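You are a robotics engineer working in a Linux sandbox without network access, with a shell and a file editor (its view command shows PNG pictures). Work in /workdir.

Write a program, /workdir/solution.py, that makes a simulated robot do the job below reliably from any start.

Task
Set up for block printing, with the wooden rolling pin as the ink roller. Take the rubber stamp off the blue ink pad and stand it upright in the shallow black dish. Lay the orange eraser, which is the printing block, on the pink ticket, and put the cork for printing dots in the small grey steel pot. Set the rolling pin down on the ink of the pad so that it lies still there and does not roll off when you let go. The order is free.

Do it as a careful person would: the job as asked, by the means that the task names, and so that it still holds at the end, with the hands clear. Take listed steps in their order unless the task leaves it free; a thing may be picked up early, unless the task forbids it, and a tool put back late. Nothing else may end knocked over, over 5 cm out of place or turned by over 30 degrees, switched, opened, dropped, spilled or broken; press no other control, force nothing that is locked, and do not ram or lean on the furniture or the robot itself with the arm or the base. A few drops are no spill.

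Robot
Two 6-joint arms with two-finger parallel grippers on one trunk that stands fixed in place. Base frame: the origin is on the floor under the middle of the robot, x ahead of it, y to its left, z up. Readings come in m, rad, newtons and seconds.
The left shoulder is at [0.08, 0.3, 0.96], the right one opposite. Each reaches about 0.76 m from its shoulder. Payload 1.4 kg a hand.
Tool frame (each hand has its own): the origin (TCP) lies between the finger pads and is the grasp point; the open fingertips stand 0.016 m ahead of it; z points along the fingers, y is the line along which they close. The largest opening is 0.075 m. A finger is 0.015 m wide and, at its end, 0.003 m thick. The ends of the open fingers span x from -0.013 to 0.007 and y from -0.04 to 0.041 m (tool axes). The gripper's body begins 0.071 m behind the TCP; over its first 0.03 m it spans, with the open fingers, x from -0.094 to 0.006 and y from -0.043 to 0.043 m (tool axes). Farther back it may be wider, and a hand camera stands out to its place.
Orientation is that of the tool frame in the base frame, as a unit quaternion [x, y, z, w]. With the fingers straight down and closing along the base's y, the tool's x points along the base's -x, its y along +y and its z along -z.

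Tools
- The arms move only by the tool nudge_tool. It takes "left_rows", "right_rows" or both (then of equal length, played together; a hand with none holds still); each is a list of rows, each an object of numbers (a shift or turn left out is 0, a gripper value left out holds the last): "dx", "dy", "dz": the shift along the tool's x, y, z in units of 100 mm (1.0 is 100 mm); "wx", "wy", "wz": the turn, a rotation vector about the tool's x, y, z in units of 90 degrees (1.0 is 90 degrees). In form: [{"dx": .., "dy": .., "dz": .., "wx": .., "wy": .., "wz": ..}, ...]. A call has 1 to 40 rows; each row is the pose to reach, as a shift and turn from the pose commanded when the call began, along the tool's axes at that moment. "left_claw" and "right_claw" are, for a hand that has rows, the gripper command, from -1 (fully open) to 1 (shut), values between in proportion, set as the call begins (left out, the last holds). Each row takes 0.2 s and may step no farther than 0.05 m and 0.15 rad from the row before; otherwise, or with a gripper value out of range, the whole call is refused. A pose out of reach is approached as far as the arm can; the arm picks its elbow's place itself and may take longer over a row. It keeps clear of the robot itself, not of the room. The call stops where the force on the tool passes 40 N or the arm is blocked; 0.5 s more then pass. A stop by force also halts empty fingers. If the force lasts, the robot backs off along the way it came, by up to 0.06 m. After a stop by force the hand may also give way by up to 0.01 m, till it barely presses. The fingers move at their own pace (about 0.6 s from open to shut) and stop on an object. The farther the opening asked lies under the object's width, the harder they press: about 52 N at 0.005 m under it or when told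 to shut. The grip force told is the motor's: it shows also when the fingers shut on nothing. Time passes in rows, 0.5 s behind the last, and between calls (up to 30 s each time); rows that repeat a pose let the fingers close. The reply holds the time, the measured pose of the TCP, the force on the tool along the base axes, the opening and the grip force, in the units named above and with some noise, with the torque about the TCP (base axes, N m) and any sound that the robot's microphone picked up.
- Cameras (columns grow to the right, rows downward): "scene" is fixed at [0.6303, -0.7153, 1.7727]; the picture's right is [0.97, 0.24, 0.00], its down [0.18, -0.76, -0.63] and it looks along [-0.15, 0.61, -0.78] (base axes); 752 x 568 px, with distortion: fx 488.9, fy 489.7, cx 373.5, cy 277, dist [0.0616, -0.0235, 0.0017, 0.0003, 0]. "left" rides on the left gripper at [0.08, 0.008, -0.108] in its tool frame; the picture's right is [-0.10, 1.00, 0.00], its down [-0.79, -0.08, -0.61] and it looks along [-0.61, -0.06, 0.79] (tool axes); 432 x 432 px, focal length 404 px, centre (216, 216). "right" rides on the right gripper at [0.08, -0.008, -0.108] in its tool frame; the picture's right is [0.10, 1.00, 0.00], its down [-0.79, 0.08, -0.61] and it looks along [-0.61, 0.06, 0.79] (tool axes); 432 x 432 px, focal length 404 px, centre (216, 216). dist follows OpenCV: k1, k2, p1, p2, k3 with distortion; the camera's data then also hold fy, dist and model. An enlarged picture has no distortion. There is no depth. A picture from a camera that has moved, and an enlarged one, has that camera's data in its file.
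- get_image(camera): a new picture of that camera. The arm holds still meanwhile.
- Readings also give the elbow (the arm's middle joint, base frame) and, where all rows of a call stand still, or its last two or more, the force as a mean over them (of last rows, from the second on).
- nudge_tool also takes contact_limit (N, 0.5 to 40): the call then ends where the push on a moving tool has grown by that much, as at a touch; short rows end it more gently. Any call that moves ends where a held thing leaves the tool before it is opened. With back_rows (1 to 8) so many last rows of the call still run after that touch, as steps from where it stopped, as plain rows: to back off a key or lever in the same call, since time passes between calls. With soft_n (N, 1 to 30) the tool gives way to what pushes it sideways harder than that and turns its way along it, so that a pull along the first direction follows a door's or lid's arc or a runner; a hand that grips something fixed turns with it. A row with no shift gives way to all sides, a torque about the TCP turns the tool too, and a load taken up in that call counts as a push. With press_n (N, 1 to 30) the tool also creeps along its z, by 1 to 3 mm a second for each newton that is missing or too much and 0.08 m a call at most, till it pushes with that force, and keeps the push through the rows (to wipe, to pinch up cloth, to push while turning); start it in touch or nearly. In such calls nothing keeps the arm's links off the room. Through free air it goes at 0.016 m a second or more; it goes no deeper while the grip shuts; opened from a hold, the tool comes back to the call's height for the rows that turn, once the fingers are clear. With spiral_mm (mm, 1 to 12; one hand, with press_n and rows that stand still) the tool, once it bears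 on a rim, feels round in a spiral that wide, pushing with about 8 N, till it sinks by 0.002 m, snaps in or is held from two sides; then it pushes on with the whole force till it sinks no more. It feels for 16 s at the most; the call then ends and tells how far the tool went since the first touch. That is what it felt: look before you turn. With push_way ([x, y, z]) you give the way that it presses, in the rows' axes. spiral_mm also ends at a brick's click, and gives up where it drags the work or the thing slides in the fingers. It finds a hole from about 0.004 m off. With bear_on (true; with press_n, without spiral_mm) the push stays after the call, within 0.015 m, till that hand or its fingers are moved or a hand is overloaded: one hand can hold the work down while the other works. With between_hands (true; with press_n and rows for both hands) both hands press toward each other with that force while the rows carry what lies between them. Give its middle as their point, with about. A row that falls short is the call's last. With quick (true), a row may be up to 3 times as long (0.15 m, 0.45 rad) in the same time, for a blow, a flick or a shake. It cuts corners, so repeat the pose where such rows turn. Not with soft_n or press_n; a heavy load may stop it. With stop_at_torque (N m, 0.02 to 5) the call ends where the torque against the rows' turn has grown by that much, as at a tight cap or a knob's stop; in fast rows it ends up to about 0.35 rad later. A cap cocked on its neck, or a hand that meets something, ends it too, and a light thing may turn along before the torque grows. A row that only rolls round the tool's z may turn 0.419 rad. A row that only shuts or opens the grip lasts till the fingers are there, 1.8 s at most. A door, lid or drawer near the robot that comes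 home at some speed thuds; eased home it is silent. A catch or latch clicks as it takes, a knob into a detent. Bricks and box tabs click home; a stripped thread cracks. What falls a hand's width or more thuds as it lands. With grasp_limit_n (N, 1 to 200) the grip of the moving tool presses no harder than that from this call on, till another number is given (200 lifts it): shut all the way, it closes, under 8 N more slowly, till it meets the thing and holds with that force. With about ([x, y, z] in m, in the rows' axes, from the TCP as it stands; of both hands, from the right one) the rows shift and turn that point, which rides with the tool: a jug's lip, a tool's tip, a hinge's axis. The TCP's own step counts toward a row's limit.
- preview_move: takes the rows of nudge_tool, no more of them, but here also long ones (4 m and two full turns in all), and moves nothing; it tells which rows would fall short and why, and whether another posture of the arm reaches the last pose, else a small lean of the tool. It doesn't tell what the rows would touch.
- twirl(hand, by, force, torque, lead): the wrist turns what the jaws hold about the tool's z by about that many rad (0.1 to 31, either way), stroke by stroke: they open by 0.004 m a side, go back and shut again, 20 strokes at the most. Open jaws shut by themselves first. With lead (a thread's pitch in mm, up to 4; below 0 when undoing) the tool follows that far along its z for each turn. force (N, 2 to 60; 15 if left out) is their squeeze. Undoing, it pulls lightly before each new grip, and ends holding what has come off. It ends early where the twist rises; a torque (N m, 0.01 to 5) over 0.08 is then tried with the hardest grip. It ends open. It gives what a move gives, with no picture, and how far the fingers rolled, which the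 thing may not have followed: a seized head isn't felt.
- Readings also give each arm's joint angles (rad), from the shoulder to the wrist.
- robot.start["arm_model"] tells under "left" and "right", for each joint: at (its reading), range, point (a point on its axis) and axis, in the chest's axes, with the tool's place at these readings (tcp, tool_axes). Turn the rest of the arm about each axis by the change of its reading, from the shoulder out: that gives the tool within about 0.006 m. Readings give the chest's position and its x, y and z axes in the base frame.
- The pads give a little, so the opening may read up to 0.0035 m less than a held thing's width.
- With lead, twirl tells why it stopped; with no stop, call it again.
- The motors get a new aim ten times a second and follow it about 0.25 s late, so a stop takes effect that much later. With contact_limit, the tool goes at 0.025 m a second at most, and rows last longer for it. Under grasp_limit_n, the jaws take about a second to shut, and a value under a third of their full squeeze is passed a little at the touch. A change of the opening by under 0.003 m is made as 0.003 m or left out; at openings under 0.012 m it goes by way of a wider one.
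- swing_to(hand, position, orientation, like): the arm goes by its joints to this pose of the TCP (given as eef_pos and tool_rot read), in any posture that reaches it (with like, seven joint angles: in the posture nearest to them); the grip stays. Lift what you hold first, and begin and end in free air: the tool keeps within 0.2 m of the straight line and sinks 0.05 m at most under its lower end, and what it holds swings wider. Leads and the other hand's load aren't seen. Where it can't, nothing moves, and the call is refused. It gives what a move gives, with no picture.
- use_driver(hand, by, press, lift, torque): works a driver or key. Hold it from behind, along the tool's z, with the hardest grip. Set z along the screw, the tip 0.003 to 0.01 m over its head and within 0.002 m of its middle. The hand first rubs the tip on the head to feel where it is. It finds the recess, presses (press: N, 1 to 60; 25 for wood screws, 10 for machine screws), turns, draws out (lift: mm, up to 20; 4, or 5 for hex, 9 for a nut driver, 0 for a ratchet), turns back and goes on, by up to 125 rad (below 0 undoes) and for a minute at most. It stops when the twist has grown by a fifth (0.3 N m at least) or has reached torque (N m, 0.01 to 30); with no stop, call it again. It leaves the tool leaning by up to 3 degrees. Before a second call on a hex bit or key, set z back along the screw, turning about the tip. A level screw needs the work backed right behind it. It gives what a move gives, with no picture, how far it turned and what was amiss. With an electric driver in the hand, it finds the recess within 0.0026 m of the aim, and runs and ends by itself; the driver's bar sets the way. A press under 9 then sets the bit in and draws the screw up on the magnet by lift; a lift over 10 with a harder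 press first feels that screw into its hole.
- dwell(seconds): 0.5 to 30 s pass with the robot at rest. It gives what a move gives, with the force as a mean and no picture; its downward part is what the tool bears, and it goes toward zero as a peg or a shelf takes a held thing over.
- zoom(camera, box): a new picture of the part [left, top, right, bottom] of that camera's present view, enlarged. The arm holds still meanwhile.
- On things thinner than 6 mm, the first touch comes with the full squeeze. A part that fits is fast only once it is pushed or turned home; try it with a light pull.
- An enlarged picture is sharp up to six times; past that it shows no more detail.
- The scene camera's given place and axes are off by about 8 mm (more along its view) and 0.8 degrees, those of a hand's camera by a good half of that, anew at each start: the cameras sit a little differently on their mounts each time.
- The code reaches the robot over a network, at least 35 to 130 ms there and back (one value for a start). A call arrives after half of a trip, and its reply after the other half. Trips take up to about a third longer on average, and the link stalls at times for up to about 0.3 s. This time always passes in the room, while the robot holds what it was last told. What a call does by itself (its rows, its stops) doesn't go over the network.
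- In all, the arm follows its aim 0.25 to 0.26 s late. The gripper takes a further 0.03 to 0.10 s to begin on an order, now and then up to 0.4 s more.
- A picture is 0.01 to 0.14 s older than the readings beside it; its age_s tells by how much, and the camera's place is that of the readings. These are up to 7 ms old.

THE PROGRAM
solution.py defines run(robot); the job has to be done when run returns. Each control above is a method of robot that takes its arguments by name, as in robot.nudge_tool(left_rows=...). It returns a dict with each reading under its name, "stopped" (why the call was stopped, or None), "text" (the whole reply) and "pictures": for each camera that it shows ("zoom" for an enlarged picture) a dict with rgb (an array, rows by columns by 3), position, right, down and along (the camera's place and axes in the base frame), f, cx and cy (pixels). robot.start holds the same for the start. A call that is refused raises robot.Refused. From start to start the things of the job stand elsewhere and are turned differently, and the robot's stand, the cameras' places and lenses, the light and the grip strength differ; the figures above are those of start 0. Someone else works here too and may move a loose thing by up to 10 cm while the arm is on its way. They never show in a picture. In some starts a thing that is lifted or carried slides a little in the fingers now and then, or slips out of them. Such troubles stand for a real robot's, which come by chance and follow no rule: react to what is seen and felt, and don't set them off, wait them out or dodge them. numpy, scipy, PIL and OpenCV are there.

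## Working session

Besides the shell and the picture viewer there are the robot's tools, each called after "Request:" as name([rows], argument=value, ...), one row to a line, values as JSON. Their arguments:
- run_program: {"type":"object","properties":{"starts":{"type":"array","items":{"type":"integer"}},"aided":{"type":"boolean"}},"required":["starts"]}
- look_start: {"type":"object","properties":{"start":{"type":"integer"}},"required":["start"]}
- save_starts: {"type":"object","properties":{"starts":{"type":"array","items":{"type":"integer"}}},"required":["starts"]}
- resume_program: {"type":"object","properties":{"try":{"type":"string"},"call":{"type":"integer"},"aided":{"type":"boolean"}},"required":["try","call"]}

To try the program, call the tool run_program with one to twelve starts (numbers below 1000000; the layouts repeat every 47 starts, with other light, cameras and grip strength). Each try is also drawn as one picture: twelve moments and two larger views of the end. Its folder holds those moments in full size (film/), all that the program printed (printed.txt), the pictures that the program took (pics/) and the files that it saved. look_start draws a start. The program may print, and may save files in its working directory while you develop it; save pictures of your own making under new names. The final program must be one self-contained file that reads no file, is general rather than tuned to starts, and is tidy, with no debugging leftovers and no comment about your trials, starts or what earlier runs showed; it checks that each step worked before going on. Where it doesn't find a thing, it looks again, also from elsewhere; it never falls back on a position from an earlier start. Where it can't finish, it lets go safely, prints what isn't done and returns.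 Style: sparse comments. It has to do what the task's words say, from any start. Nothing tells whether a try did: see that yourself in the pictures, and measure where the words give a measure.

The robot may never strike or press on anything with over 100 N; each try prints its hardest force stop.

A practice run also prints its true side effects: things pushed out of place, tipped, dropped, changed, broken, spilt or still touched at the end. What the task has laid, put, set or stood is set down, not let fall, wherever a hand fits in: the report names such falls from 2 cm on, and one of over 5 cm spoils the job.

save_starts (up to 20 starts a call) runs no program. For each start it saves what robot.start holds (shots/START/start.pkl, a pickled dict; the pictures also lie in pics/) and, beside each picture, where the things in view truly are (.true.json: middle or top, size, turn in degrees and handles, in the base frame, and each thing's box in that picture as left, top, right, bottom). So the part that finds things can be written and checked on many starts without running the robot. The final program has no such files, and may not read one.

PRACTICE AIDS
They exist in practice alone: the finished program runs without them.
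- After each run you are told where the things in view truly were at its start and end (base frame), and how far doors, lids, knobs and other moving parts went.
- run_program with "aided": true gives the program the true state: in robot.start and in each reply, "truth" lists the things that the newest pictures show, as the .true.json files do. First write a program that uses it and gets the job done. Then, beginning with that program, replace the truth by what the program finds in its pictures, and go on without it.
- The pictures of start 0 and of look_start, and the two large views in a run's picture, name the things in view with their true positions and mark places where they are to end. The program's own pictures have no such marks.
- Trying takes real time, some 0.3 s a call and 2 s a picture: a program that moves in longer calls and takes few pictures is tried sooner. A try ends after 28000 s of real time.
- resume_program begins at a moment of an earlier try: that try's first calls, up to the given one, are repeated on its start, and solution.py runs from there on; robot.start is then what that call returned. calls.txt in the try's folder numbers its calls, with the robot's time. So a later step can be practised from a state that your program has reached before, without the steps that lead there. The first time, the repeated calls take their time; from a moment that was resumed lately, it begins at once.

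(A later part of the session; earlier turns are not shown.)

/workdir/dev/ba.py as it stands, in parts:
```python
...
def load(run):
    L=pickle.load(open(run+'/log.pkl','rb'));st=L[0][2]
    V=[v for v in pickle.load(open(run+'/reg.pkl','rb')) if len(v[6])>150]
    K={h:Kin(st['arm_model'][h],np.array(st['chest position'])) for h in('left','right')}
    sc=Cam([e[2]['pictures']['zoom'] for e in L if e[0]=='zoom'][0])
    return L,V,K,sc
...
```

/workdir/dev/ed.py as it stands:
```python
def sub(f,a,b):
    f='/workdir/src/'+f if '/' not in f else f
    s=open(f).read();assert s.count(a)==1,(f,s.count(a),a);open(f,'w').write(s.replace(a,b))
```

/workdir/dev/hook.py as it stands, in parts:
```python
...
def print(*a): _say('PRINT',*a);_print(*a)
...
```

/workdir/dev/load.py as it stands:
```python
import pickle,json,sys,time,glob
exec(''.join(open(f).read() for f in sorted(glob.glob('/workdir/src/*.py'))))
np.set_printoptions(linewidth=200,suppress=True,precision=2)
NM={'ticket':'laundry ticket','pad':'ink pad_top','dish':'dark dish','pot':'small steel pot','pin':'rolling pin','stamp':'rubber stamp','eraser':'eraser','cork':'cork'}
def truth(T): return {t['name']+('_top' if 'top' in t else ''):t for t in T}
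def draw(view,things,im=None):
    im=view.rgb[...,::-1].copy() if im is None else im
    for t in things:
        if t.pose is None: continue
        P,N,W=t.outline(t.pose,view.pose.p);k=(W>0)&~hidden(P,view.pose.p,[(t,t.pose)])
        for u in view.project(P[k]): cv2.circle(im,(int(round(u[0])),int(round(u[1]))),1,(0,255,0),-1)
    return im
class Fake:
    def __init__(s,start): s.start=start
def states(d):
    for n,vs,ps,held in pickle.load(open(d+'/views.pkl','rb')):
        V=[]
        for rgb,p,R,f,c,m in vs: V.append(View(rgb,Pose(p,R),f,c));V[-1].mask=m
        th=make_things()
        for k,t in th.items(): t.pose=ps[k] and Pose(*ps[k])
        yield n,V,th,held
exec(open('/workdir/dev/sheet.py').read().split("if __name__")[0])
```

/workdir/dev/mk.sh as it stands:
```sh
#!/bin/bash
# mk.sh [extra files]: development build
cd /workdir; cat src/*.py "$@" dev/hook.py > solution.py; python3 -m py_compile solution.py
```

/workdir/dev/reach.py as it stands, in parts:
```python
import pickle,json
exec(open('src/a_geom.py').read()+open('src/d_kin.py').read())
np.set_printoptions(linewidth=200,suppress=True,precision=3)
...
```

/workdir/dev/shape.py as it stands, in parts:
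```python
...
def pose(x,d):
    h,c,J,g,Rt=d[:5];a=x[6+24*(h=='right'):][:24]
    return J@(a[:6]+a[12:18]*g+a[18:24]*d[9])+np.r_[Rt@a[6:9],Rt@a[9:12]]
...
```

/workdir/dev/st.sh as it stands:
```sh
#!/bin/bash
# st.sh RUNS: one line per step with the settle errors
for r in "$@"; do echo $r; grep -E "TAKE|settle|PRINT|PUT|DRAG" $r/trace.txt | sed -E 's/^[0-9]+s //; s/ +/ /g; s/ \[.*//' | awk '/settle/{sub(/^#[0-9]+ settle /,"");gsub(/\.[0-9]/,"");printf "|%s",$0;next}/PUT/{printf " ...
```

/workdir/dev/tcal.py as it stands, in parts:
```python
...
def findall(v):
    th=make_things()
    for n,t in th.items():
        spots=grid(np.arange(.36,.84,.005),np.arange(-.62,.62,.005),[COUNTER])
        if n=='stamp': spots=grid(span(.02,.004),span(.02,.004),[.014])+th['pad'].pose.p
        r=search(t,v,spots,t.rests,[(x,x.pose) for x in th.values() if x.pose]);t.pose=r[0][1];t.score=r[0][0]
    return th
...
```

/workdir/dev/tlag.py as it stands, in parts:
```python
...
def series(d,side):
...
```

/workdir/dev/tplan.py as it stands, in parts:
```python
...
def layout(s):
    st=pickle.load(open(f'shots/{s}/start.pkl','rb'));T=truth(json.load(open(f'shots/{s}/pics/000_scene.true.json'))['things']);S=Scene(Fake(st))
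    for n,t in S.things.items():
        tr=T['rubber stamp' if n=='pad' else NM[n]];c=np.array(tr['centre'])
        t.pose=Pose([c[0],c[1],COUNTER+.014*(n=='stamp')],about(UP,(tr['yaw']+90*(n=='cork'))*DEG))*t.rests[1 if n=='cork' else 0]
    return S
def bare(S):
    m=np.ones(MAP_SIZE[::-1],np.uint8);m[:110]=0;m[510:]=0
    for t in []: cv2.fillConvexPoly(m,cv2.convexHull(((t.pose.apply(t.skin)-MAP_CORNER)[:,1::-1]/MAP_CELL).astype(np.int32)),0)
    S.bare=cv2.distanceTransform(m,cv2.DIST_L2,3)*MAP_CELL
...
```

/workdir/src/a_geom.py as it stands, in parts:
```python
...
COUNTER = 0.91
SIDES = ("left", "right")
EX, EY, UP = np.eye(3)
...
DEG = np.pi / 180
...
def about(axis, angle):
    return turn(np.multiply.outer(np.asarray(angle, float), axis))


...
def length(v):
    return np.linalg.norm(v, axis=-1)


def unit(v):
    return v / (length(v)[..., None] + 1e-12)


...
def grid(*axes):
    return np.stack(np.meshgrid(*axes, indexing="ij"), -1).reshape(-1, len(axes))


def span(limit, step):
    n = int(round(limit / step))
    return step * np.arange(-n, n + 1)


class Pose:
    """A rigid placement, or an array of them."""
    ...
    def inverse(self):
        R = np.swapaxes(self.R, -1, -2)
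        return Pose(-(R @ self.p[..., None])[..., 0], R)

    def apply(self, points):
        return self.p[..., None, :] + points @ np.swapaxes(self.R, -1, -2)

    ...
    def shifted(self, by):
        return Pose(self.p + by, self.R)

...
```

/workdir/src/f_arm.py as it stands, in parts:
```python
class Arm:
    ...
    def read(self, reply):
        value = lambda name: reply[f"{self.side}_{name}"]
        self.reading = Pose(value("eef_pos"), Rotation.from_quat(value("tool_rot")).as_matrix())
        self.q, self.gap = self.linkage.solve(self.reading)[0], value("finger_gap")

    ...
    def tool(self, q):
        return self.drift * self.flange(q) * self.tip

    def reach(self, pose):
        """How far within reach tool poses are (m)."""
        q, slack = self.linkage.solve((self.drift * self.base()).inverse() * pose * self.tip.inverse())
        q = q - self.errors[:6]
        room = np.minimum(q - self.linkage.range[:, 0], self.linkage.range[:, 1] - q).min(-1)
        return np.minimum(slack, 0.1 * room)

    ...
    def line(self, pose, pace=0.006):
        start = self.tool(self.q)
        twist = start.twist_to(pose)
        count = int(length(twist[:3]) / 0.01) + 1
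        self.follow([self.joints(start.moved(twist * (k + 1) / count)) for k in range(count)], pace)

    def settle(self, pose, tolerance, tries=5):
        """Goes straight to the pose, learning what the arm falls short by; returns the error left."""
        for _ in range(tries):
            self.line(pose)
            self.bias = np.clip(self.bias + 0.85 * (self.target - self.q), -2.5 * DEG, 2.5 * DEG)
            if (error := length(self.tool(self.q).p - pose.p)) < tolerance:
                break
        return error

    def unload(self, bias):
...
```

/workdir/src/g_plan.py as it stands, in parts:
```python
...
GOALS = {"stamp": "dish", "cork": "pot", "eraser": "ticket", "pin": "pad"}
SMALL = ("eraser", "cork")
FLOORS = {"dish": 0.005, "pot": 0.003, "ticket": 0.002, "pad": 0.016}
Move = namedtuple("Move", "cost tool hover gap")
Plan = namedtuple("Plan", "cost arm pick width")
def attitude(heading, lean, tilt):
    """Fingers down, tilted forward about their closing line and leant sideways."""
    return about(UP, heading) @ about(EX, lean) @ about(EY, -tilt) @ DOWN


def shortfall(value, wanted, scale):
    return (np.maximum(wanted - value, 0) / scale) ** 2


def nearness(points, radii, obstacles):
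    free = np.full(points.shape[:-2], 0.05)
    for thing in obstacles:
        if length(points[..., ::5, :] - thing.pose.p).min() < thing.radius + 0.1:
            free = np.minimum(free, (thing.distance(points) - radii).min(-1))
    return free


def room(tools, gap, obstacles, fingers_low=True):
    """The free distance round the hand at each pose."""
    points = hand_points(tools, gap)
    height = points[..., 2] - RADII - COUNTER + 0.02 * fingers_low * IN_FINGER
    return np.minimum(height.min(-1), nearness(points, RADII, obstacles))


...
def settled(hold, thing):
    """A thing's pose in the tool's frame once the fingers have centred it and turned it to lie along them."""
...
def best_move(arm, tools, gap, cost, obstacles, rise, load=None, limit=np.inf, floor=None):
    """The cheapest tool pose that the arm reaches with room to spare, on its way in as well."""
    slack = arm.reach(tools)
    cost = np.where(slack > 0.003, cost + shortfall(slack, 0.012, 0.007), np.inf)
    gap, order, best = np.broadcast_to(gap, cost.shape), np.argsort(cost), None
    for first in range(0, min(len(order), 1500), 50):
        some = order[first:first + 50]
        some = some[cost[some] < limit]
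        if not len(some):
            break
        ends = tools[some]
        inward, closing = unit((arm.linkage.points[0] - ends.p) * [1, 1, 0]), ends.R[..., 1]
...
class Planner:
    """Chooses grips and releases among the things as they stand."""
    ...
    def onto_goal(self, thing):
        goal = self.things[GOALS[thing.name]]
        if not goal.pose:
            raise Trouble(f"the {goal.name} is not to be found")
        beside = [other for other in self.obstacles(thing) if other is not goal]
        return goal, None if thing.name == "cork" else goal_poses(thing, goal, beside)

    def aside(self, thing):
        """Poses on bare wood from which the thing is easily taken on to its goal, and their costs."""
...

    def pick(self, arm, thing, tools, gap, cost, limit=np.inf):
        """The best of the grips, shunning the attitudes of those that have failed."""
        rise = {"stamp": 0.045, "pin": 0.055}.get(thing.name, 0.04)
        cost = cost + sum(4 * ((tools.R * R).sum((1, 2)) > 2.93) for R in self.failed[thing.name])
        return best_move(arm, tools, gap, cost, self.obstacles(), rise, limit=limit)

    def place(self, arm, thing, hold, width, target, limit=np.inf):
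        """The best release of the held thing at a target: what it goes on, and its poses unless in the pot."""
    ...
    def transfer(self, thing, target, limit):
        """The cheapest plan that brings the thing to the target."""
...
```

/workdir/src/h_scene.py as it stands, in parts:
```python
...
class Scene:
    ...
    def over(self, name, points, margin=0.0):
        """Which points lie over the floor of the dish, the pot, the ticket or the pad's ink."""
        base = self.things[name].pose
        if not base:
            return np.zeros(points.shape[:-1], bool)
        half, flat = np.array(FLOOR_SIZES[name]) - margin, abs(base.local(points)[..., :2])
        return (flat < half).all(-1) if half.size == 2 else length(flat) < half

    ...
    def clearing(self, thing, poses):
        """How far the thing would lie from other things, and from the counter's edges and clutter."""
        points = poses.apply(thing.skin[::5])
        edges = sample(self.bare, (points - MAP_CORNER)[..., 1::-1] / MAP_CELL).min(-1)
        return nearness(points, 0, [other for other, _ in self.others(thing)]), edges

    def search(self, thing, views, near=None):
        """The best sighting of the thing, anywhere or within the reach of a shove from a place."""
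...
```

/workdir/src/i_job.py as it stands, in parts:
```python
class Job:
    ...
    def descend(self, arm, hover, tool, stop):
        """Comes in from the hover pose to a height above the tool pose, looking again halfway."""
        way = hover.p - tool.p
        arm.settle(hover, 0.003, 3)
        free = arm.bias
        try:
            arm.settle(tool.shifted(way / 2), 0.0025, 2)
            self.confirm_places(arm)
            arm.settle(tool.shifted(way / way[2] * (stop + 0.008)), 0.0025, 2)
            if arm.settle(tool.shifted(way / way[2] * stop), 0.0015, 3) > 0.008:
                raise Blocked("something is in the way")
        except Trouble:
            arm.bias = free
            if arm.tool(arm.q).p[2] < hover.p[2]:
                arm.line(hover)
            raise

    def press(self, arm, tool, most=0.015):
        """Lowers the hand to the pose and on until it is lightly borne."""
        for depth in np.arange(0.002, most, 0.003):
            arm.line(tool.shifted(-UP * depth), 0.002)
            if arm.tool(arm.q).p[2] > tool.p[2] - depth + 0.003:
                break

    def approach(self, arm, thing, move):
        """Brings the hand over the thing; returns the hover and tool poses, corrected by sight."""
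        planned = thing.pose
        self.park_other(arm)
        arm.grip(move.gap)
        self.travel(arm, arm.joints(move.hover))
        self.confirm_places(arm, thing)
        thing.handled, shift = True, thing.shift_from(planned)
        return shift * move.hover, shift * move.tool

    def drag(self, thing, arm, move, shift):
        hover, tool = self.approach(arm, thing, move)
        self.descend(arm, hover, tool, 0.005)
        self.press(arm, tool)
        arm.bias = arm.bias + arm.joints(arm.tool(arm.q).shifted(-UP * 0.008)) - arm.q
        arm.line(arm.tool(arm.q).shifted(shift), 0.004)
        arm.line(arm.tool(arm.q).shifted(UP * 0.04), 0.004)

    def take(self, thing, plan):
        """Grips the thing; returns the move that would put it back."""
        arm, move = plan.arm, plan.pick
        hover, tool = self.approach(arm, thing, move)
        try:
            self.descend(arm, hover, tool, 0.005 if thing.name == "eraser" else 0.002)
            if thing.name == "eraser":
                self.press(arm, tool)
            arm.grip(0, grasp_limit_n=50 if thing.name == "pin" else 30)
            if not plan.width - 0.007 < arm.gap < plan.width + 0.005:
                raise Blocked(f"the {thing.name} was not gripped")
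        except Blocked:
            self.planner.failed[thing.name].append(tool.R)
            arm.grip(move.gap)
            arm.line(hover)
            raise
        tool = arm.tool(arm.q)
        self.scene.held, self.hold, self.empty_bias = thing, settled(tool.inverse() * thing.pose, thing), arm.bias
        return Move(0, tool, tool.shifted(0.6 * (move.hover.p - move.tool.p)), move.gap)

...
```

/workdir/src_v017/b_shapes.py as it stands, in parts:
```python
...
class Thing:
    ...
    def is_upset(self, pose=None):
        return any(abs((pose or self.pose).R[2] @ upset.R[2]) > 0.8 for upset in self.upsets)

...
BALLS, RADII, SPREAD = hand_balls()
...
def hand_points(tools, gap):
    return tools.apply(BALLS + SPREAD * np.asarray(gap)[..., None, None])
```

View /workdir/runs/019_start170/film.png

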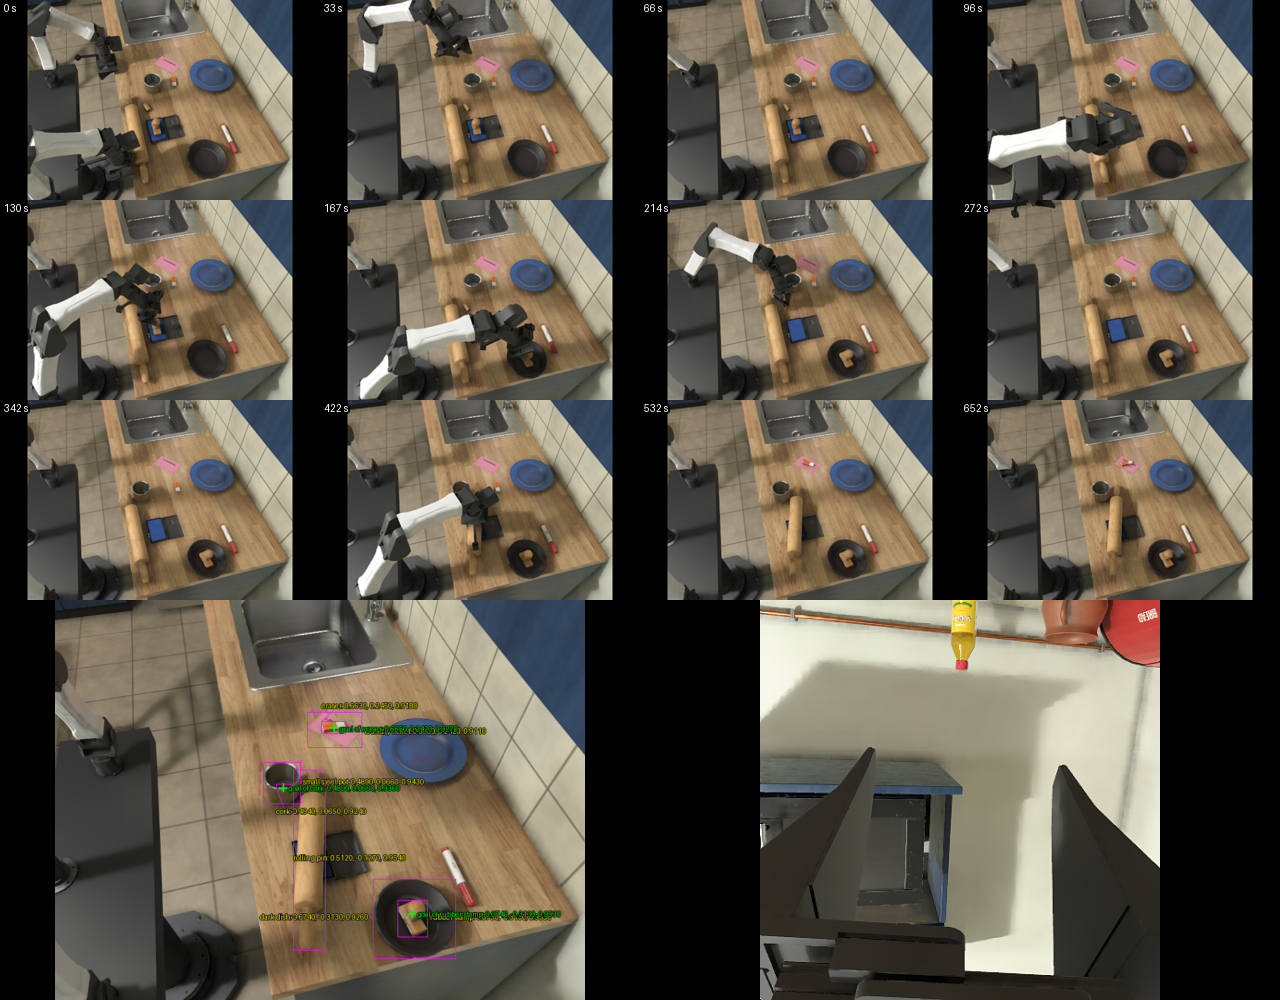

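```bash
cd /workdir; bash dev/st.sh runs/019_start170 runs/019_start176; python3 -c "
import json
for s in (29,):
    for t in json.load(open(f'shots/{s}/pics/000_scene.true.json'))['things']:print(t['name'],t.get('centre'),t.get('size'))"
```

```text
runs/019_start170

#49 TAKE stamp right 1.2/1.2 h-29 l0 t50 |1|1|2|1|3 PUT|3 1|2|5 3|3 3 2
#85 TAKE cork left 0.9/2.6 h-74 l0 t42 |1|2|0|2 0|4 PUT|6 2|2|1|3 1 1
#126 DRAG eraser left 2.6 h-15 l-60 t40 
#131 PRINT something is not where it was 
#137 DRAG eraser left 18.5 h60 l-55 t0 |1|4 2|1|0
#160 TAKE eraser left 6.1/6.1 h-58 l11 t50 |2|6 5|4 1|8 4 8
#178 PRINT something is in the way 
#184 TAKE pin right 0.8/1.7 h91 l0 t25 |2|1|1|1|17 5 PUT|5 2|0|1|5 4 4
#226 TAKE eraser left 8.5/8.5 h-74 l16 t50 |6 0|5 13|11 6|6 1|10 2 PUT|4 2|2 3|2|3 3 1
#267 DRAG eraser left 0.4 h-120 l25 t-10 |3 3 1|4 1|0|2 1
#294 TAKE eraser left 0.8/0.8 h-50 l0 t40 |4 1|2|1|1 1|6 2 PUT|7 2|6 2|0|1
runs/019_start176

#48 TAKE stamp right 0.6/0.6 h-30 l0 t35 |1|2|1|1 0|2 PUT|2|2|0|1 4 4
#82 TAKE cork left 0.8/1.5 h-45 l0 t40 |1|2|3 4|0|9 1 PUT|5 1|3 1|1|1
#120 TAKE eraser right 3.9/5.7 h44 l-11 t48 |2|2|2|3 3 8
#136 PRINT something is in the way 
#142 TAKE eraser right 4.8/6.8 h30 l-11 t45 |1|2|7 2|0|12 1 PUT|3 5 3|0|1|1
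#179 TAKE eraser left 1.1/1.4 h-15 l0 t48 |2|2 2|1|1|10 0 PUT|9 3 4|11 6|2|4 0
#219 TAKE pin right 0.0/0.1 h90 l0 t-5 |0|2|1|2 0|10 4 PUT|15 2|2|1|4 1
rubber stamp [0.514, -0.137, 0.963] [0.062, 0.032, 0.078]
dark dish [0.674, -0.313, 0.926] [0.15, 0.15, 0.032]
eraser [0.664, 0.113, 0.916] [0.062, 0.022, 0.012]
laundry ticket [0.665, 0.242, 0.911] [0.127, 0.076, 0.002]
cork [0.498, -0.012, 0.921] [0.019, 0.04, 0.022]
small steel pot [0.551, 0.101, 0.943] [0.08, 0.08, 0.065]
rolling pin [0.425, -0.137, 0.938] [0.42, 0.055, 0.055]
ink pad None [0.096, 0.058]
ink pad [0.55, -0.137, 0.918] [0.11, 0.144, 0.016]
cupboard door [0.427, -0.045, 0.51] None
```

```bash
cd /workdir; awk -F'#' '{split($2,a," "); if (a[1]>=126 && a[1]<=160) print}' runs/019_start170/trace.txt | grep -v ' reg \|settle' | cut -c1-150 | sed -E 's/ +/ /g'; cat > dev/sees.py <<'E'
import cv2,numpy as np,sys
ims=[cv2.imread(f'runs/{sys.argv[1]}/see{int(n):03d}.jpg') for n in sys.argv[2:]]
ims=[cv2.resize(i,(int(i.shape[1]*330/i.shape[0]),330)) for i in ims];w=max(i.shape[1] for i in ims)
ims=[np.pad(i,((0,0),(0,w-i.shape[1]),(0,0))) for i in ims]
if len(ims)%2:ims.append(ims[0]*0)
cv2.imwrite('dev/s.png',np.vstack([np.hstack(ims[i:i+2]) for i in range(0,len(ims),2)]))
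E
ls runs/019_start170/see1[2-6]*|tr '\n' ' '; python3 dev/sees.py 019_start170 126 131 137 $(ls runs/019_start170/see14* | head -1 | grep -o '14.' | tail -1)
```

```text
261s #126 see tic 0.96/1.0>0.96 pad 0.79/1.0>0.78 dis 0.60/1.0>0.61 pot 0.83/1.0>0.83 pin 0.62/1.0>0.60 sta 0.76/1.0>0.76 era 0.85/1.0>0.85 moved 0 
261s #126 DRAG eraser left 2.6 h-15 l-60 t40 [662.2 136.7 931.6] [-22.5 -39. 0. ]
268s #127 grip 0 -> 0.0 shift [-0.5 0.1 0.2]
277s #131 see tic 0.81/1.2 pad 0.87/0.2 pot 0.78/1.0 pin 0.69/0.4 era 0.11/1.9>0.62 moved inf LOST ['eraser']
277s #131 PRINT something is not where it was
288s #137 see tic 0.96/1.0>0.96 pad 0.79/1.0>0.79 dis 0.60/1.0>0.61 pot 0.83/1.0>0.83 pin 0.62/1.0>0.60 sta 0.76/1.0>0.76 era 0.84/1.0>0.84 moved 0 
288s #137 DRAG eraser left 18.5 h60 l-55 t0 [729.2 155. 932.7] [-77.9 -45. 0. ]
295s #138 grip 0 -> 0.0 shift [-0.1 -0. 0.3]
305s #142 see tic 0.86/0.8 pad 0.86/0.3 pot 0.80/1.0 pin 0.68/0.4 era 0.79/1.8>0.79 moved 0 
310s #147 see tic 0.82/0.6 pad 0.88/0.3 pot 0.74/1.0 pin 0.66/0.3 era 0.78/1.9 moved 0 
313s #149 down h60 l-55 t0 stop 5 at [-5.4 3.4 5.1]
316s #151 pressed at [ 2.3 0.7 -0.3] aim -5 F [3.7, -0.6, 2.3]
336s #160 see tic 0.96/1.0>0.96 pad 0.79/1.0>0.78 dis 0.60/1.0>0.61 pot 0.07/1.0>0.84 pin 0.62/1.0>0.59 sta 0.76/1.0>0.76 era 0.13/1.0>0.82 moved 0 
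336s #160 TAKE eraser left 6.1/6.1 h-58 l11 t50 [665.8 90.8 930.8] gap 60
runs/019_start170/see126.jpg runs/019_start170/see131.jpg runs/019_start170/see137.jpg runs/019_start170/see142.jpg runs/019_start170/see147.jpg runs/019_start170/see160.jpg runs/019_start170/see165.jpg 
```

View /workdir/dev/s.png

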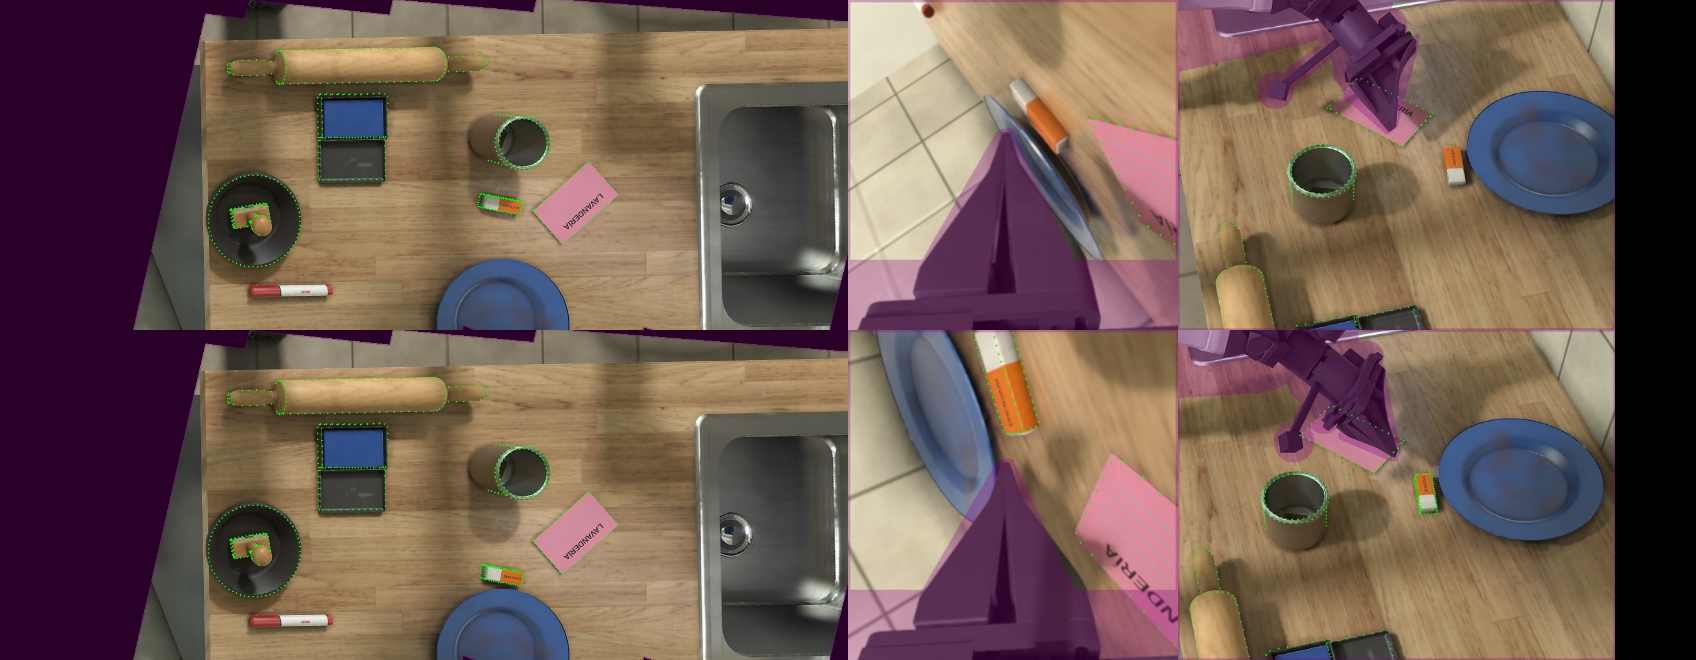

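```bash
cd /workdir; cat > /tmp/t.py <<'E'
import sys;sys.argv=['x']
exec(open('dev/tlag.py').read().split("if __name__")[0])
R=[]
for d in glob.glob('runs/01[489]*'):
  for side in SIDES:
    S=series(d,side)
    for a,b in zip(S,S[1:]):
        if b[6]==24 or a[6]==24:continue
        da=(b[1]-a[1])/DEG;R.append((b[2][2]/DEG,abs(da).max(),b[6],*((b[1]-b[2])/DEG),*(b[3]/DEG),b[4],b[5]))
R=np.array(R);pickle.dump(R,open('/tmp/R.pkl','wb'))
for lo,hi in ((15,32),(32,42),(42,55),(55,75),(75,130)):
    m=(R[:,0]>lo)&(R[:,0]<=hi)&(abs(R[:,16]-.055)>.002);z=m&(R[:,1]<1e-6);o=f'elbow {lo}-{hi} zero n{z.sum()} dq {R[z,11].std():.2f} |'
    for a,b in ((1e-6,1),(1,3),(3,200)):
        k=m&(R[:,1]>a)&(R[:,1]<=b);o+=f' n{k.sum()} e_el {R[k,5].mean():.2f}±{R[k,5].std():.2f} e0 ±{(R[k,3]-.12*np.sign(R[k,9])).std():.2f}|'
    k=m&(abs(R[:,10])>.3);s=(R[k,4]+R[k,5]/2);u=R[k,10]>0;o+=f' sh {np.median(s[u]):.2f} {np.median(s[~u]):.2f}'
    print(o)
E
python3 /tmp/t.py
```

```text
elbow 15-32 zero n4 dq 0.80 | n9 e_el -0.03±1.71 e0 ±0.16| n22 e_el 0.11±1.35 e0 ±0.14| n8 e_el -0.14±1.26 e0 ±0.08| sh 0.45 -0.71
elbow 32-42 zero n22 dq 0.72 | n86 e_el -0.17±0.75 e0 ±0.15| n121 e_el -0.04±0.70 e0 ±0.14| n98 e_el -0.34±0.80 e0 ±0.12| sh 0.48 -0.85
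elbow 42-55 zero n25 dq 0.60 | n51 e_el -0.06±0.59 e0 ±0.17| n52 e_el 0.15±0.73 e0 ±0.16| n45 e_el -0.30±0.83 e0 ±0.11| sh 0.51 -0.81
elbow 55-75 zero n82 dq 0.31 | n46 e_el -0.02±0.46 e0 ±0.17| n44 e_el 0.16±0.47 e0 ±0.12| n229 e_el -0.07±0.47 e0 ±0.20| sh 0.07 -0.44
elbow 75-130 zero n11 dq 0.24 | n21 e_el 0.02±0.35 e0 ±0.16| n27 e_el 0.35±0.34 e0 ±0.12| n77 e_el 0.21±0.36 e0 ±0.15| sh 0.76 -0.41
```

```bash
cd /workdir; cat dev/tdrag.py; cat dev/tplan.py | head -30
```

```text
exec(open('dev/tplan.py').read().split("if __name__")[0])
for s in map(int,sys.argv[1:]):
    S=layout(s);P=Planner(S);S.things['stamp'].pose=Pose(S.things['dish'].pose.p+UP*.007);S.things['cork'].pose=None;t=S.things['eraser'];bare(S);t0=time.time()
    try:a,m,sh=P.drag(t);print(s,a.side,m.cost,ang(m.tool.R),np.arccos(-m.tool.R[2,2])/DEG,t.pose.local(m.tool.apply(UP[None]*.015))*1e3,sh*1e3,a.joints(m.tool)/DEG,time.time()-t0)
    except Trouble as e:print(s,e,time.time()-t0)
exec(open('dev/load.py').read())
def layout(s):
    st=pickle.load(open(f'shots/{s}/start.pkl','rb'));T=truth(json.load(open(f'shots/{s}/pics/000_scene.true.json'))['things']);S=Scene(Fake(st))
    for n,t in S.things.items():
        tr=T['rubber stamp' if n=='pad' else NM[n]];c=np.array(tr['centre'])
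        t.pose=Pose([c[0],c[1],COUNTER+.014*(n=='stamp')],about(UP,(tr['yaw']+90*(n=='cork'))*DEG))*t.rests[1 if n=='cork' else 0]
    return S
def bare(S):
    m=np.ones(MAP_SIZE[::-1],np.uint8);m[:110]=0;m[510:]=0
    for t in []: cv2.fillConvexPoly(m,cv2.convexHull(((t.pose.apply(t.skin)-MAP_CORNER)[:,1::-1]/MAP_CELL).astype(np.int32)),0)
    S.bare=cv2.distanceTransform(m,cv2.DIST_L2,3)*MAP_CELL
def ang(R):
    lean=np.arcsin(R[2,1]);h=np.arctan2(-R[0,1],R[1,1]);M=about(EX,-lean)@about(UP,-h)@R@DOWN
    return f'l{lean/DEG:.0f} t{-np.arctan2(M[0,2],M[0,0])/DEG:.0f}'
if __name__=='__main__':
  names=sys.argv[1].split(',')
  for s in map(int,sys.argv[2:]):
    S=layout(s);P=Planner(S);o=f'{s:2d}'
    for n in GOALS:
      t=S.things[n];t0=time.time()
      if n not in names:
          t.pose=Pose(S.things['dish'].pose.p+UP*.007) if n=='stamp' else t.pose if n=='pin' else None;continue
      for k in range(3):
        bare(S);tg=P.onto_goal(t);b=P.transfer(t,tg,20);rel=False
        if not b or b.cost>7:
            o+=f' | ({b.cost if b else 99:.0f})'
            if r:=P.transfer(t,a:=P.aside(t),b.cost-3 if b else 30):b,tg,rel=r,a,True
        if not b:o+=f' | {n[:2]} NONE';t.pose=None;break
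        hold=settled(b.pick.tool.inverse()*t.pose,t);pl=P.place(b.arm,t,hold,b.width,tg)
        o+=f' | {n[:2]} {b.arm.side[0]} {b.pick.cost:.1f}+{pl.cost:.1f} w{b.width*1e3:.0f} {ang(b.pick.tool.R)}>{ang(pl.tool.R)}'
```

```bash
cd /workdir; cat > /tmp/e.py <<'E'
exec(open('dev/ed.py').read())
A,F,G,H,I=['src/'+n for n in ('a_geom.py','f_arm.py','g_plan.py','h_scene.py','i_job.py')]
s=open(G).read();a=s.index('    def drag(self');b=s.index('    def pick(self')
s=s[:a]+'''    def shifts(self, thing):
        """Free ways along which to slide the thing, with the costs of where it would then lie."""
        angle, distance = grid(np.arange(0, 360, 15) * DEG, np.arange(0.03, 0.125, 0.015)).T
        shifts = distance[:, None] * about(UP, angle)[..., 0]
        free, edges = self.scene.clearing(thing, thing.pose.shifted(np.linspace(0.2, 1, 8)[:, None, None] * shifts))
        ends, access = thing.pose.p + shifts, []
        for arm in self.arms:
            way = (ends - arm.linkage.points[0])[:, :2]
            tools = Pose(ends + 0.012 * UP, attitude(np.arctan2(way[:, 1], way[:, 0]), 0, 40 * DEG))
            access.append(shortfall(0.57, length(way), 0.04) + shortfall(room(tools, 0.05, self.obstacles(thing)), 0.012, 0.008))
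        cost = np.min(access, 0) + shortfall(free[-1], 0.04, 0.015) + shortfall(edges[-1], 0.07, 0.018) + 10 * distance
        if thing.is_upset() and thing.name in SMALL:
            cost += 20 * (unit(shifts) @ thing.pose.R[:, 0]) ** 2 + (distance / 0.03) ** 2
        order = np.argsort(cost)
        order = order[free.min(0)[order] >= min(0.005, self.scene.clearing(thing, thing.pose)[0])]
        return zip(shifts[order], cost[order])

    def drag(self, thing):
        """How to draw a thing nearer or tip it flat under the shut fingertips: arm, move, and shift."""
        if self.scene.over("dish", thing.pose.p, -0.02):
            return None
        skin, axis, obstacles = thing.pose.apply(thing.skin), thing.pose.R[:, 0], self.obstacles(thing)
        top = skin[skin[:, 2] > skin[:, 2].max() - 0.002]
        along, heading, lean, tilt = grid(span(0.6, 0.3), np.arange(0, 360, 15), span(65, 5), span(50, 10)).T
        R = attitude(heading * DEG, lean * DEG, tilt * DEG)
        tips = hand_points(Pose(R=R), 0)[:, :4] - np.outer(RADII[:4], UP)
        spots = top.mean(0) + np.outer(along, axis * [1, 1, 0] * np.ptp(top @ axis) / 2)
        tools = Pose(spots - tips[np.arange(len(R)), tips[..., 2].argmin(1)], R)
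        cost = (along / 0.4) ** 2 + 4 * (1 + R[:, 2, 2])
        best, limit, ways = None, 40, list(self.shifts(thing))
        for arm in self.arms:
            able = np.flatnonzero(arm.reach(tools) > 0.003)
            able = able[room(tools[able], 0, obstacles) > 0.006]
            able = able[np.argsort(cost[able] + shortfall(arm.reach(tools[able]), *SLACK))]
            able = np.r_[able[:100], able[100::len(able) // 200 + 1]]
            for shift, worth in ways if len(able) else []:
                if worth + cost[able].min() >= limit:
                    break
                stages = tools[able].shifted(np.linspace(0.125, 1, 8)[:, None, None] * shift)
                free = room(stages, 0, obstacles).min(0)
                total = worth + cost[able] + shortfall(free, 0.015, 0.005)
                total[(free < 0.006) | (arm.reach(tools[able].shifted(shift)) < 0.003)] = np.inf
                if move := best_move(arm, tools[able], 0, total, obstacles, 0.03, limit=limit):
                    best, limit = (arm, move, shift), move.cost
        return best

'''+s[b:];open(G,'w').write(s)
sub(G,'shortfall(slack, 0.012, 0.007)','shortfall(slack, *SLACK)')
sub(G,'Move = namedtuple','SLACK = 0.024, 0.012  # a fully stretched arm is imprecise\nMove = namedtuple')
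sub(F,'''returns the error left."""
        for _ in range(tries):
            self.line(pose)
            self.bias = np.clip(self.bias + 0.85 * (self.target - self.q), -2.5 * DEG, 2.5 * DEG)
            if (error := length(self.tool(self.q).p - pose.p)) < tolerance:
                break
        return error
''','''returns how near it has been."""
        nearest = np.inf
        for _ in range(tries):
            self.line(pose)
            self.bias = np.clip(self.bias + 0.85 * (self.target - self.q), -2.5 * DEG, 2.5 * DEG)
            if (nearest := min(nearest, length(self.tool(self.q).p - pose.p))) < tolerance:
                break
        return nearest
''')
sub(I,'0.0015, 3) > 0.008:','0.0015, 3) > 0.0065:')
s=open(I).read();a=s.index('    def press(self');b=s.index('    def approach(self')
s=s[:a]+'''    def press(self, arm, tool, most=0.015, early=np.inf):
        """Lowers the hand to the pose and on until it is lightly borne, at most so early."""
        height = np.inf
        for depth in np.arange(0.002, most, 0.003):
            arm.line(tool.shifted(-UP * depth), 0.002)
            before, height = height, arm.tool(arm.q).p[2] - tool.p[2]
            if max(0.003 - depth, before - 0.0015) < height < early:
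                break

'''+s[b:];open(I,'w').write(s)
sub(I,'''            if thing.name == "eraser":
                self.press(arm, tool)
''','''            if thing.name == "eraser":
                self.press(arm, tool, early=0.003)
''')
sub(I,'''        self.descend(arm, hover, tool, 0.005)
        self.press(arm, tool)
''','''        self.descend(arm, hover, tool, 0.005)
        self.press(arm, tool, early=0.003)
''')
E
python3 /tmp/e.py; cat > dev/tmove.py <<'E'
# tmove.py name seed STARTS: shove a thing (or none with seed 0) and play the planner's decisions through
exec(open('dev/tplan.py').read().split("if __name__")[0])
def shove(S,t,rng):
    p0=t.pose
    for _ in range(200):
        a=rng.uniform(0,6.3);d=rng.uniform(.05,.1);t.pose=Pose(p0.p+d*np.array([np.cos(a),np.sin(a),0]),about(UP,rng.uniform(-.4,.4))@p0.R)
        f,e=S.clearing(t,t.pose)
        if f>.008 and e>.015:return
    t.pose=p0
def play(S,P,t):
    o='';
    for k in range(1,7):
        tg=P.onto_goal(t);b=P.transfer(t,tg,20);rel=False
        if not b or b.cost>7:
            if r:=P.transfer(t,a:=P.aside(t),b.cost-3 if b else 30):b,tg,rel=r,a,True
        if (not b or (b.pick.cost>5 and k<3)) and t.name in SMALL and (w:=P.drag(t)):
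            o+=f' ({b.pick.cost if b else 99:.0f})drag{w[1].cost:.0f}/{length(w[2])*1e3:.0f}';t.pose=t.pose.shifted(w[2]);continue
        if not b:return o+' NONE'
        hold=settled(b.pick.tool.inverse()*t.pose,t);pl=P.place(b.arm,t,hold,b.width,tg);o+=f' {b.arm.side[0]}{b.pick.cost:.1f}+{pl.cost:.1f}'
        if not rel:return o
        q=pl.tool*hold;t.pose=Pose([*q.p[:2],COUNTER],about(UP,q.yaw))*t.rests[0]
    return o+' LOOP'
if __name__=='__main__':
  name,who,seed=sys.argv[1],sys.argv[2],int(sys.argv[3]);out=[]
  for s in map(int,sys.argv[4:]):
    S=layout(s);P=Planner(S);bare(S);t0=time.time()
    for n in GOALS:
        if n==name:break
        S.things[n].pose={'stamp':Pose(S.things['dish'].pose.p+UP*.007),'cork':None,'eraser':Pose(S.things['ticket'].pose.p+UP*.008,S.things['ticket'].pose.R)}[n]
    if seed:shove(S,S.things[who],np.random.default_rng(seed*100+s))
    p=S.things[who].pose.p;print(f'{s}({p[0]*100:.0f},{p[1]*100:.0f}){play(S,P,S.things[name])} {time.time()-t0:.0f}s',end=' | ',flush=True)
E
export OMP_NUM_THREADS=1 OPENBLAS_NUM_THREADS=1; (timeout 560 python3 dev/tmove.py eraser eraser 0 $(seq 0 46) > /tmp/a.txt 2>&1 &  timeout 560 python3 dev/tmove.py eraser eraser 1 $(seq 0 46) > /tmp/b.txt 2>&1; wait); cat /tmp/a.txt; echo; echo; cat /tmp/b.txt
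```

```text
0(69,-5) (8)drag3/120 l1.0+0.0 1s | 1(69,15) l3.2+0.0 0s | 2(69,25) l1.6+0.0 0s | 3(55,16) l0.8+0.1 0s | Traceback (most recent call last):
  File "/workdir/dev/tmove.py", line 31, in <module>
    p=S.things[who].pose.p;print(f'{s}({p[0]*100:.0f},{p[1]*100:.0f}){play(S,P,S.things[name])} {time.time()-t0:.0f}s',end=' | ',flush=True)
                                                                      ~~~~^^^^^^^^^^^^^^^^^^^^
  File "/workdir/dev/tmove.py", line 16, in play
    if (not b or (b.pick.cost>5 and k<3)) and t.name in SMALL and (w:=P.drag(t)):
                                                                      ~~~~~~^^^
  File "<string>", line 1215, in drag
  File "<string>", line 991, in room
  File "<string>", line 982, in nearness
    return umr_minimum(a, axis, None, out, keepdims, initial, where)
ValueError: zero-size array to reduction operation minimum which has no identity


0(72,-14) (12)drag4/120 r1.9+3.0 2s | 1(63,11) l2.8+0.0 0s | 2(66,33) l0.9+0.0 0s | 3(53,21) l0.9+0.0 1s | 4(72,24) l4.0+0.0 0s | 5(52,1) l0.9+0.1 0s | 6(71,11) l4.5+0.0 0s | 7(48,5) l0.6+0.0 0s | 8(68,-4) (7)drag3/120 l0.8+0.0 1s | 9(51,-6) l2.2+0.0 1s | 10(64,15) l0.9+0.0 0s | 11(70,2) (13)drag6/90 l1.8+0.0 1s | 12(68,19) l1.2+0.0 0s | 13(70,-15) (8)drag2/75 r3.9+2.8 2s | 14(65,6) l1.5+0.0 0s | 15(64,7) l2.9+0.0 0s | 16(63,5) (6)drag2/60 (5)drag1/60 l2.8+0.1 3s | 17(72,11) (13)drag3/90 l3.7+0.0 1s | 18(71,10) (6)drag2/105 l0.7+0.0 1s | 19(64,9) l1.1+0.0 0s | 20(67,5) l2.9+0.0 0s | 21(60,16) l0.7+0.5 0s | 22(69,3) (6)drag3/75 l1.1+0.0 1s | 23(69,14) (6)drag2/75 l3.2+0.0 1s | 24(60,7) l0.7+0.0 0s | 25(71,21) l1.8+0.0 0s | 26(69,3) (6)drag3/90 l1.4+0.0 1s | 27(72,12) (6)drag3/105 l0.6+0.0 1s | 28(60,1) l0.9+0.0 0s | 29(62,15) l2.2+0.0 0s | 30(58,1) l4.3+0.0 1s | 31(68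,-1) (5)drag2/105 l2.9+1.4 2s | 32(69,31) l4.6+0.0 0s | 33(59,0) l4.3+0.0 1s | 34(67,7) l1.4+0.0 0s | 35(64,-8) r1.6+0.9 l1.2+1.5 3s | 36(69,19) l4.8+0.0 0s | 37(68,-2) (13)drag3/105 l1.0+0.0 1s | 38(59,2) l1.0+0.0 0s | 39(56,9) l2.7+0.0 0s | 40(60,15) l0.8+0.0 0s | 41(64,-3) r2.3+2.2 1s | 42(71,-11) (11)drag2/90 r3.3+2.7 2s | 43(57,16) l0.4+0.0 0s | 44(72,8) (99)drag3/120 l2.1+0.0 1s | 45(70,-9) (8)drag3/120 l3.4+0.0 2s | 46(62,21) l0.6+0.0 0s | 
```

```bash
cd /workdir; python3 - <<'E'
exec(open('dev/ed.py').read())
sub('src/g_plan.py','- thing.pose.p).min() < thing.radius + 0.1:','- thing.pose.p).min(initial=1) < thing.radius + 0.1:')
E
export OMP_NUM_THREADS=1 OPENBLAS_NUM_THREADS=1
f(){ python3 dev/tmove.py $1 $2 $3 $(seq 0 46) > /tmp/m_$1_$2_$3.txt 2>&1; }
( f eraser eraser 0; f eraser eraser 2; f eraser eraser 3; f eraser ticket 1; f cork cork 1;  f cork cork 2 ) & ( f eraser eraser 4; f cork cork 0; f cork pot 1; f stamp dish 1; f stamp stamp 0; f pin pin 0; f pin pin 1 ); wait
cat > dev/msum.py <<'E'
import glob,re,sys
for f in sorted(glob.glob(sys.argv[1])):
    it=[x.strip() for x in open(f).read().split('|') if x.strip()]
    bad=[x for x in it if re.search('NONE|LOOP|Error',x) or any(float(a)>5.5 or float(b)>5 for a,b in re.findall(r'[lr]([\d.]+)\+([\d.]+)',x))]
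    print(f[7:-4],len(it),'drags',sum('drag' in x for x in it),'relays',sum(len(re.findall(r'[lr][\d.]+\+',x))>1 for x in it),'bad:',' | '.join(re.sub(r' \d+s$','',x) for x in bad))
E
python3 dev/msum.py '/tmp/m_*'
```

```text
Still running in the background as job /tmp/bash_jobs.1000/b209a3d6f531 (pid 16728).
```

```bash
cat /tmp/bash_jobs.1000/b209a3d6f531/stdout | cut -c1-900
```

```text
cork_cork_0 47 drags 5 relays 0 bad: 
cork_cork_1 47 drags 5 relays 2 bad: 
cork_cork_2 47 drags 2 relays 2 bad: 
cork_pot_1 47 drags 4 relays 0 bad: 
eraser_eraser_0 47 drags 12 relays 3 bad: 
eraser_eraser_2 47 drags 17 relays 4 bad: 
eraser_eraser_3 47 drags 13 relays 2 bad: 
eraser_eraser_4 47 drags 14 relays 5 bad: 
eraser_ticket_1 47 drags 13 relays 2 bad: 
pin_pin_0 47 drags 0 relays 0 bad: 
pin_pin_1 47 drags 0 relays 0 bad: 
stamp_dish_1 47 drags 0 relays 0 bad: 
stamp_stamp_0 47 drags 0 relays 0 bad: 
```

```bash
cd /workdir; for f in cork_cork_0 eraser_eraser_0; do tr '|' '\n' < /tmp/m_$f.txt | grep -E 'drag|[0-9] [lr][0-9]' | sed -E 's/ [0-9]+s $//' | tr '\n' '|'; echo; done; tr '|' '\n' < /tmp/m_stamp_stamp_0.txt | awk -F'[lr+ ]' '{print}' | grep -E '[lr][2-9]|\+[2-9]' | tr '\n' '|'; echo; tr '|' '\n' < /tmp/m_pin_pin_0.txt | grep -E '[lr][2-9]|\+[2-9]' | tr '\n' '|'; bash dev/mk.sh
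```

```text
 3(61,-2) (6)drag1/60 l2.6+0.5| 5(63,-2) (6)drag2/120 l0.6+0.6| 7(62,-0) (6)drag1/60 l3.1+0.5| 15(66,-5) (7)drag2/60 l1.1+0.4| 26(59,-3) (6)drag1/45 l4.5+0.5|
0(69,-5) (8)drag3/120 l1.0+0.0| 4(74,16) (10)drag5/120 l1.0+0.0| 11(67,-3) (8)drag4/45 l1.6+0.0| 13(72,-21) (9)drag2/90 r2.2+1.7 l1.2+0.8| 17(68,15) (6)drag2/90 l3.4+0.0| 26(70,-2) (99)drag5/105 l1.3+0.0| 29(66,11) (7)drag3/120 l2.6+0.0| 31(64,-5) r1.2+1.0 l1.0+0.0| 32(72,21) (7)drag2/90 l4.1+0.0| 33(66,4) (6)drag2/75 l3.2+0.0| 35(70,-16) r4.7+1.9 l1.2+1.5| 42(70,-17) (6)drag2/90 r3.1+2.4| 44(70,13) (8)drag2/105 l1.3+0.0| 45(75,-5) (99)drag6/120 (5)drag1/45 l2.9+0.0|

 6(42,-11) r0.3+2.9 1s | 14(41,-15) r0.2+2.9 1s | 17(48,1) l2.4+2.4 5s | 46(42,-4) l2.4+0.8 4s |
```

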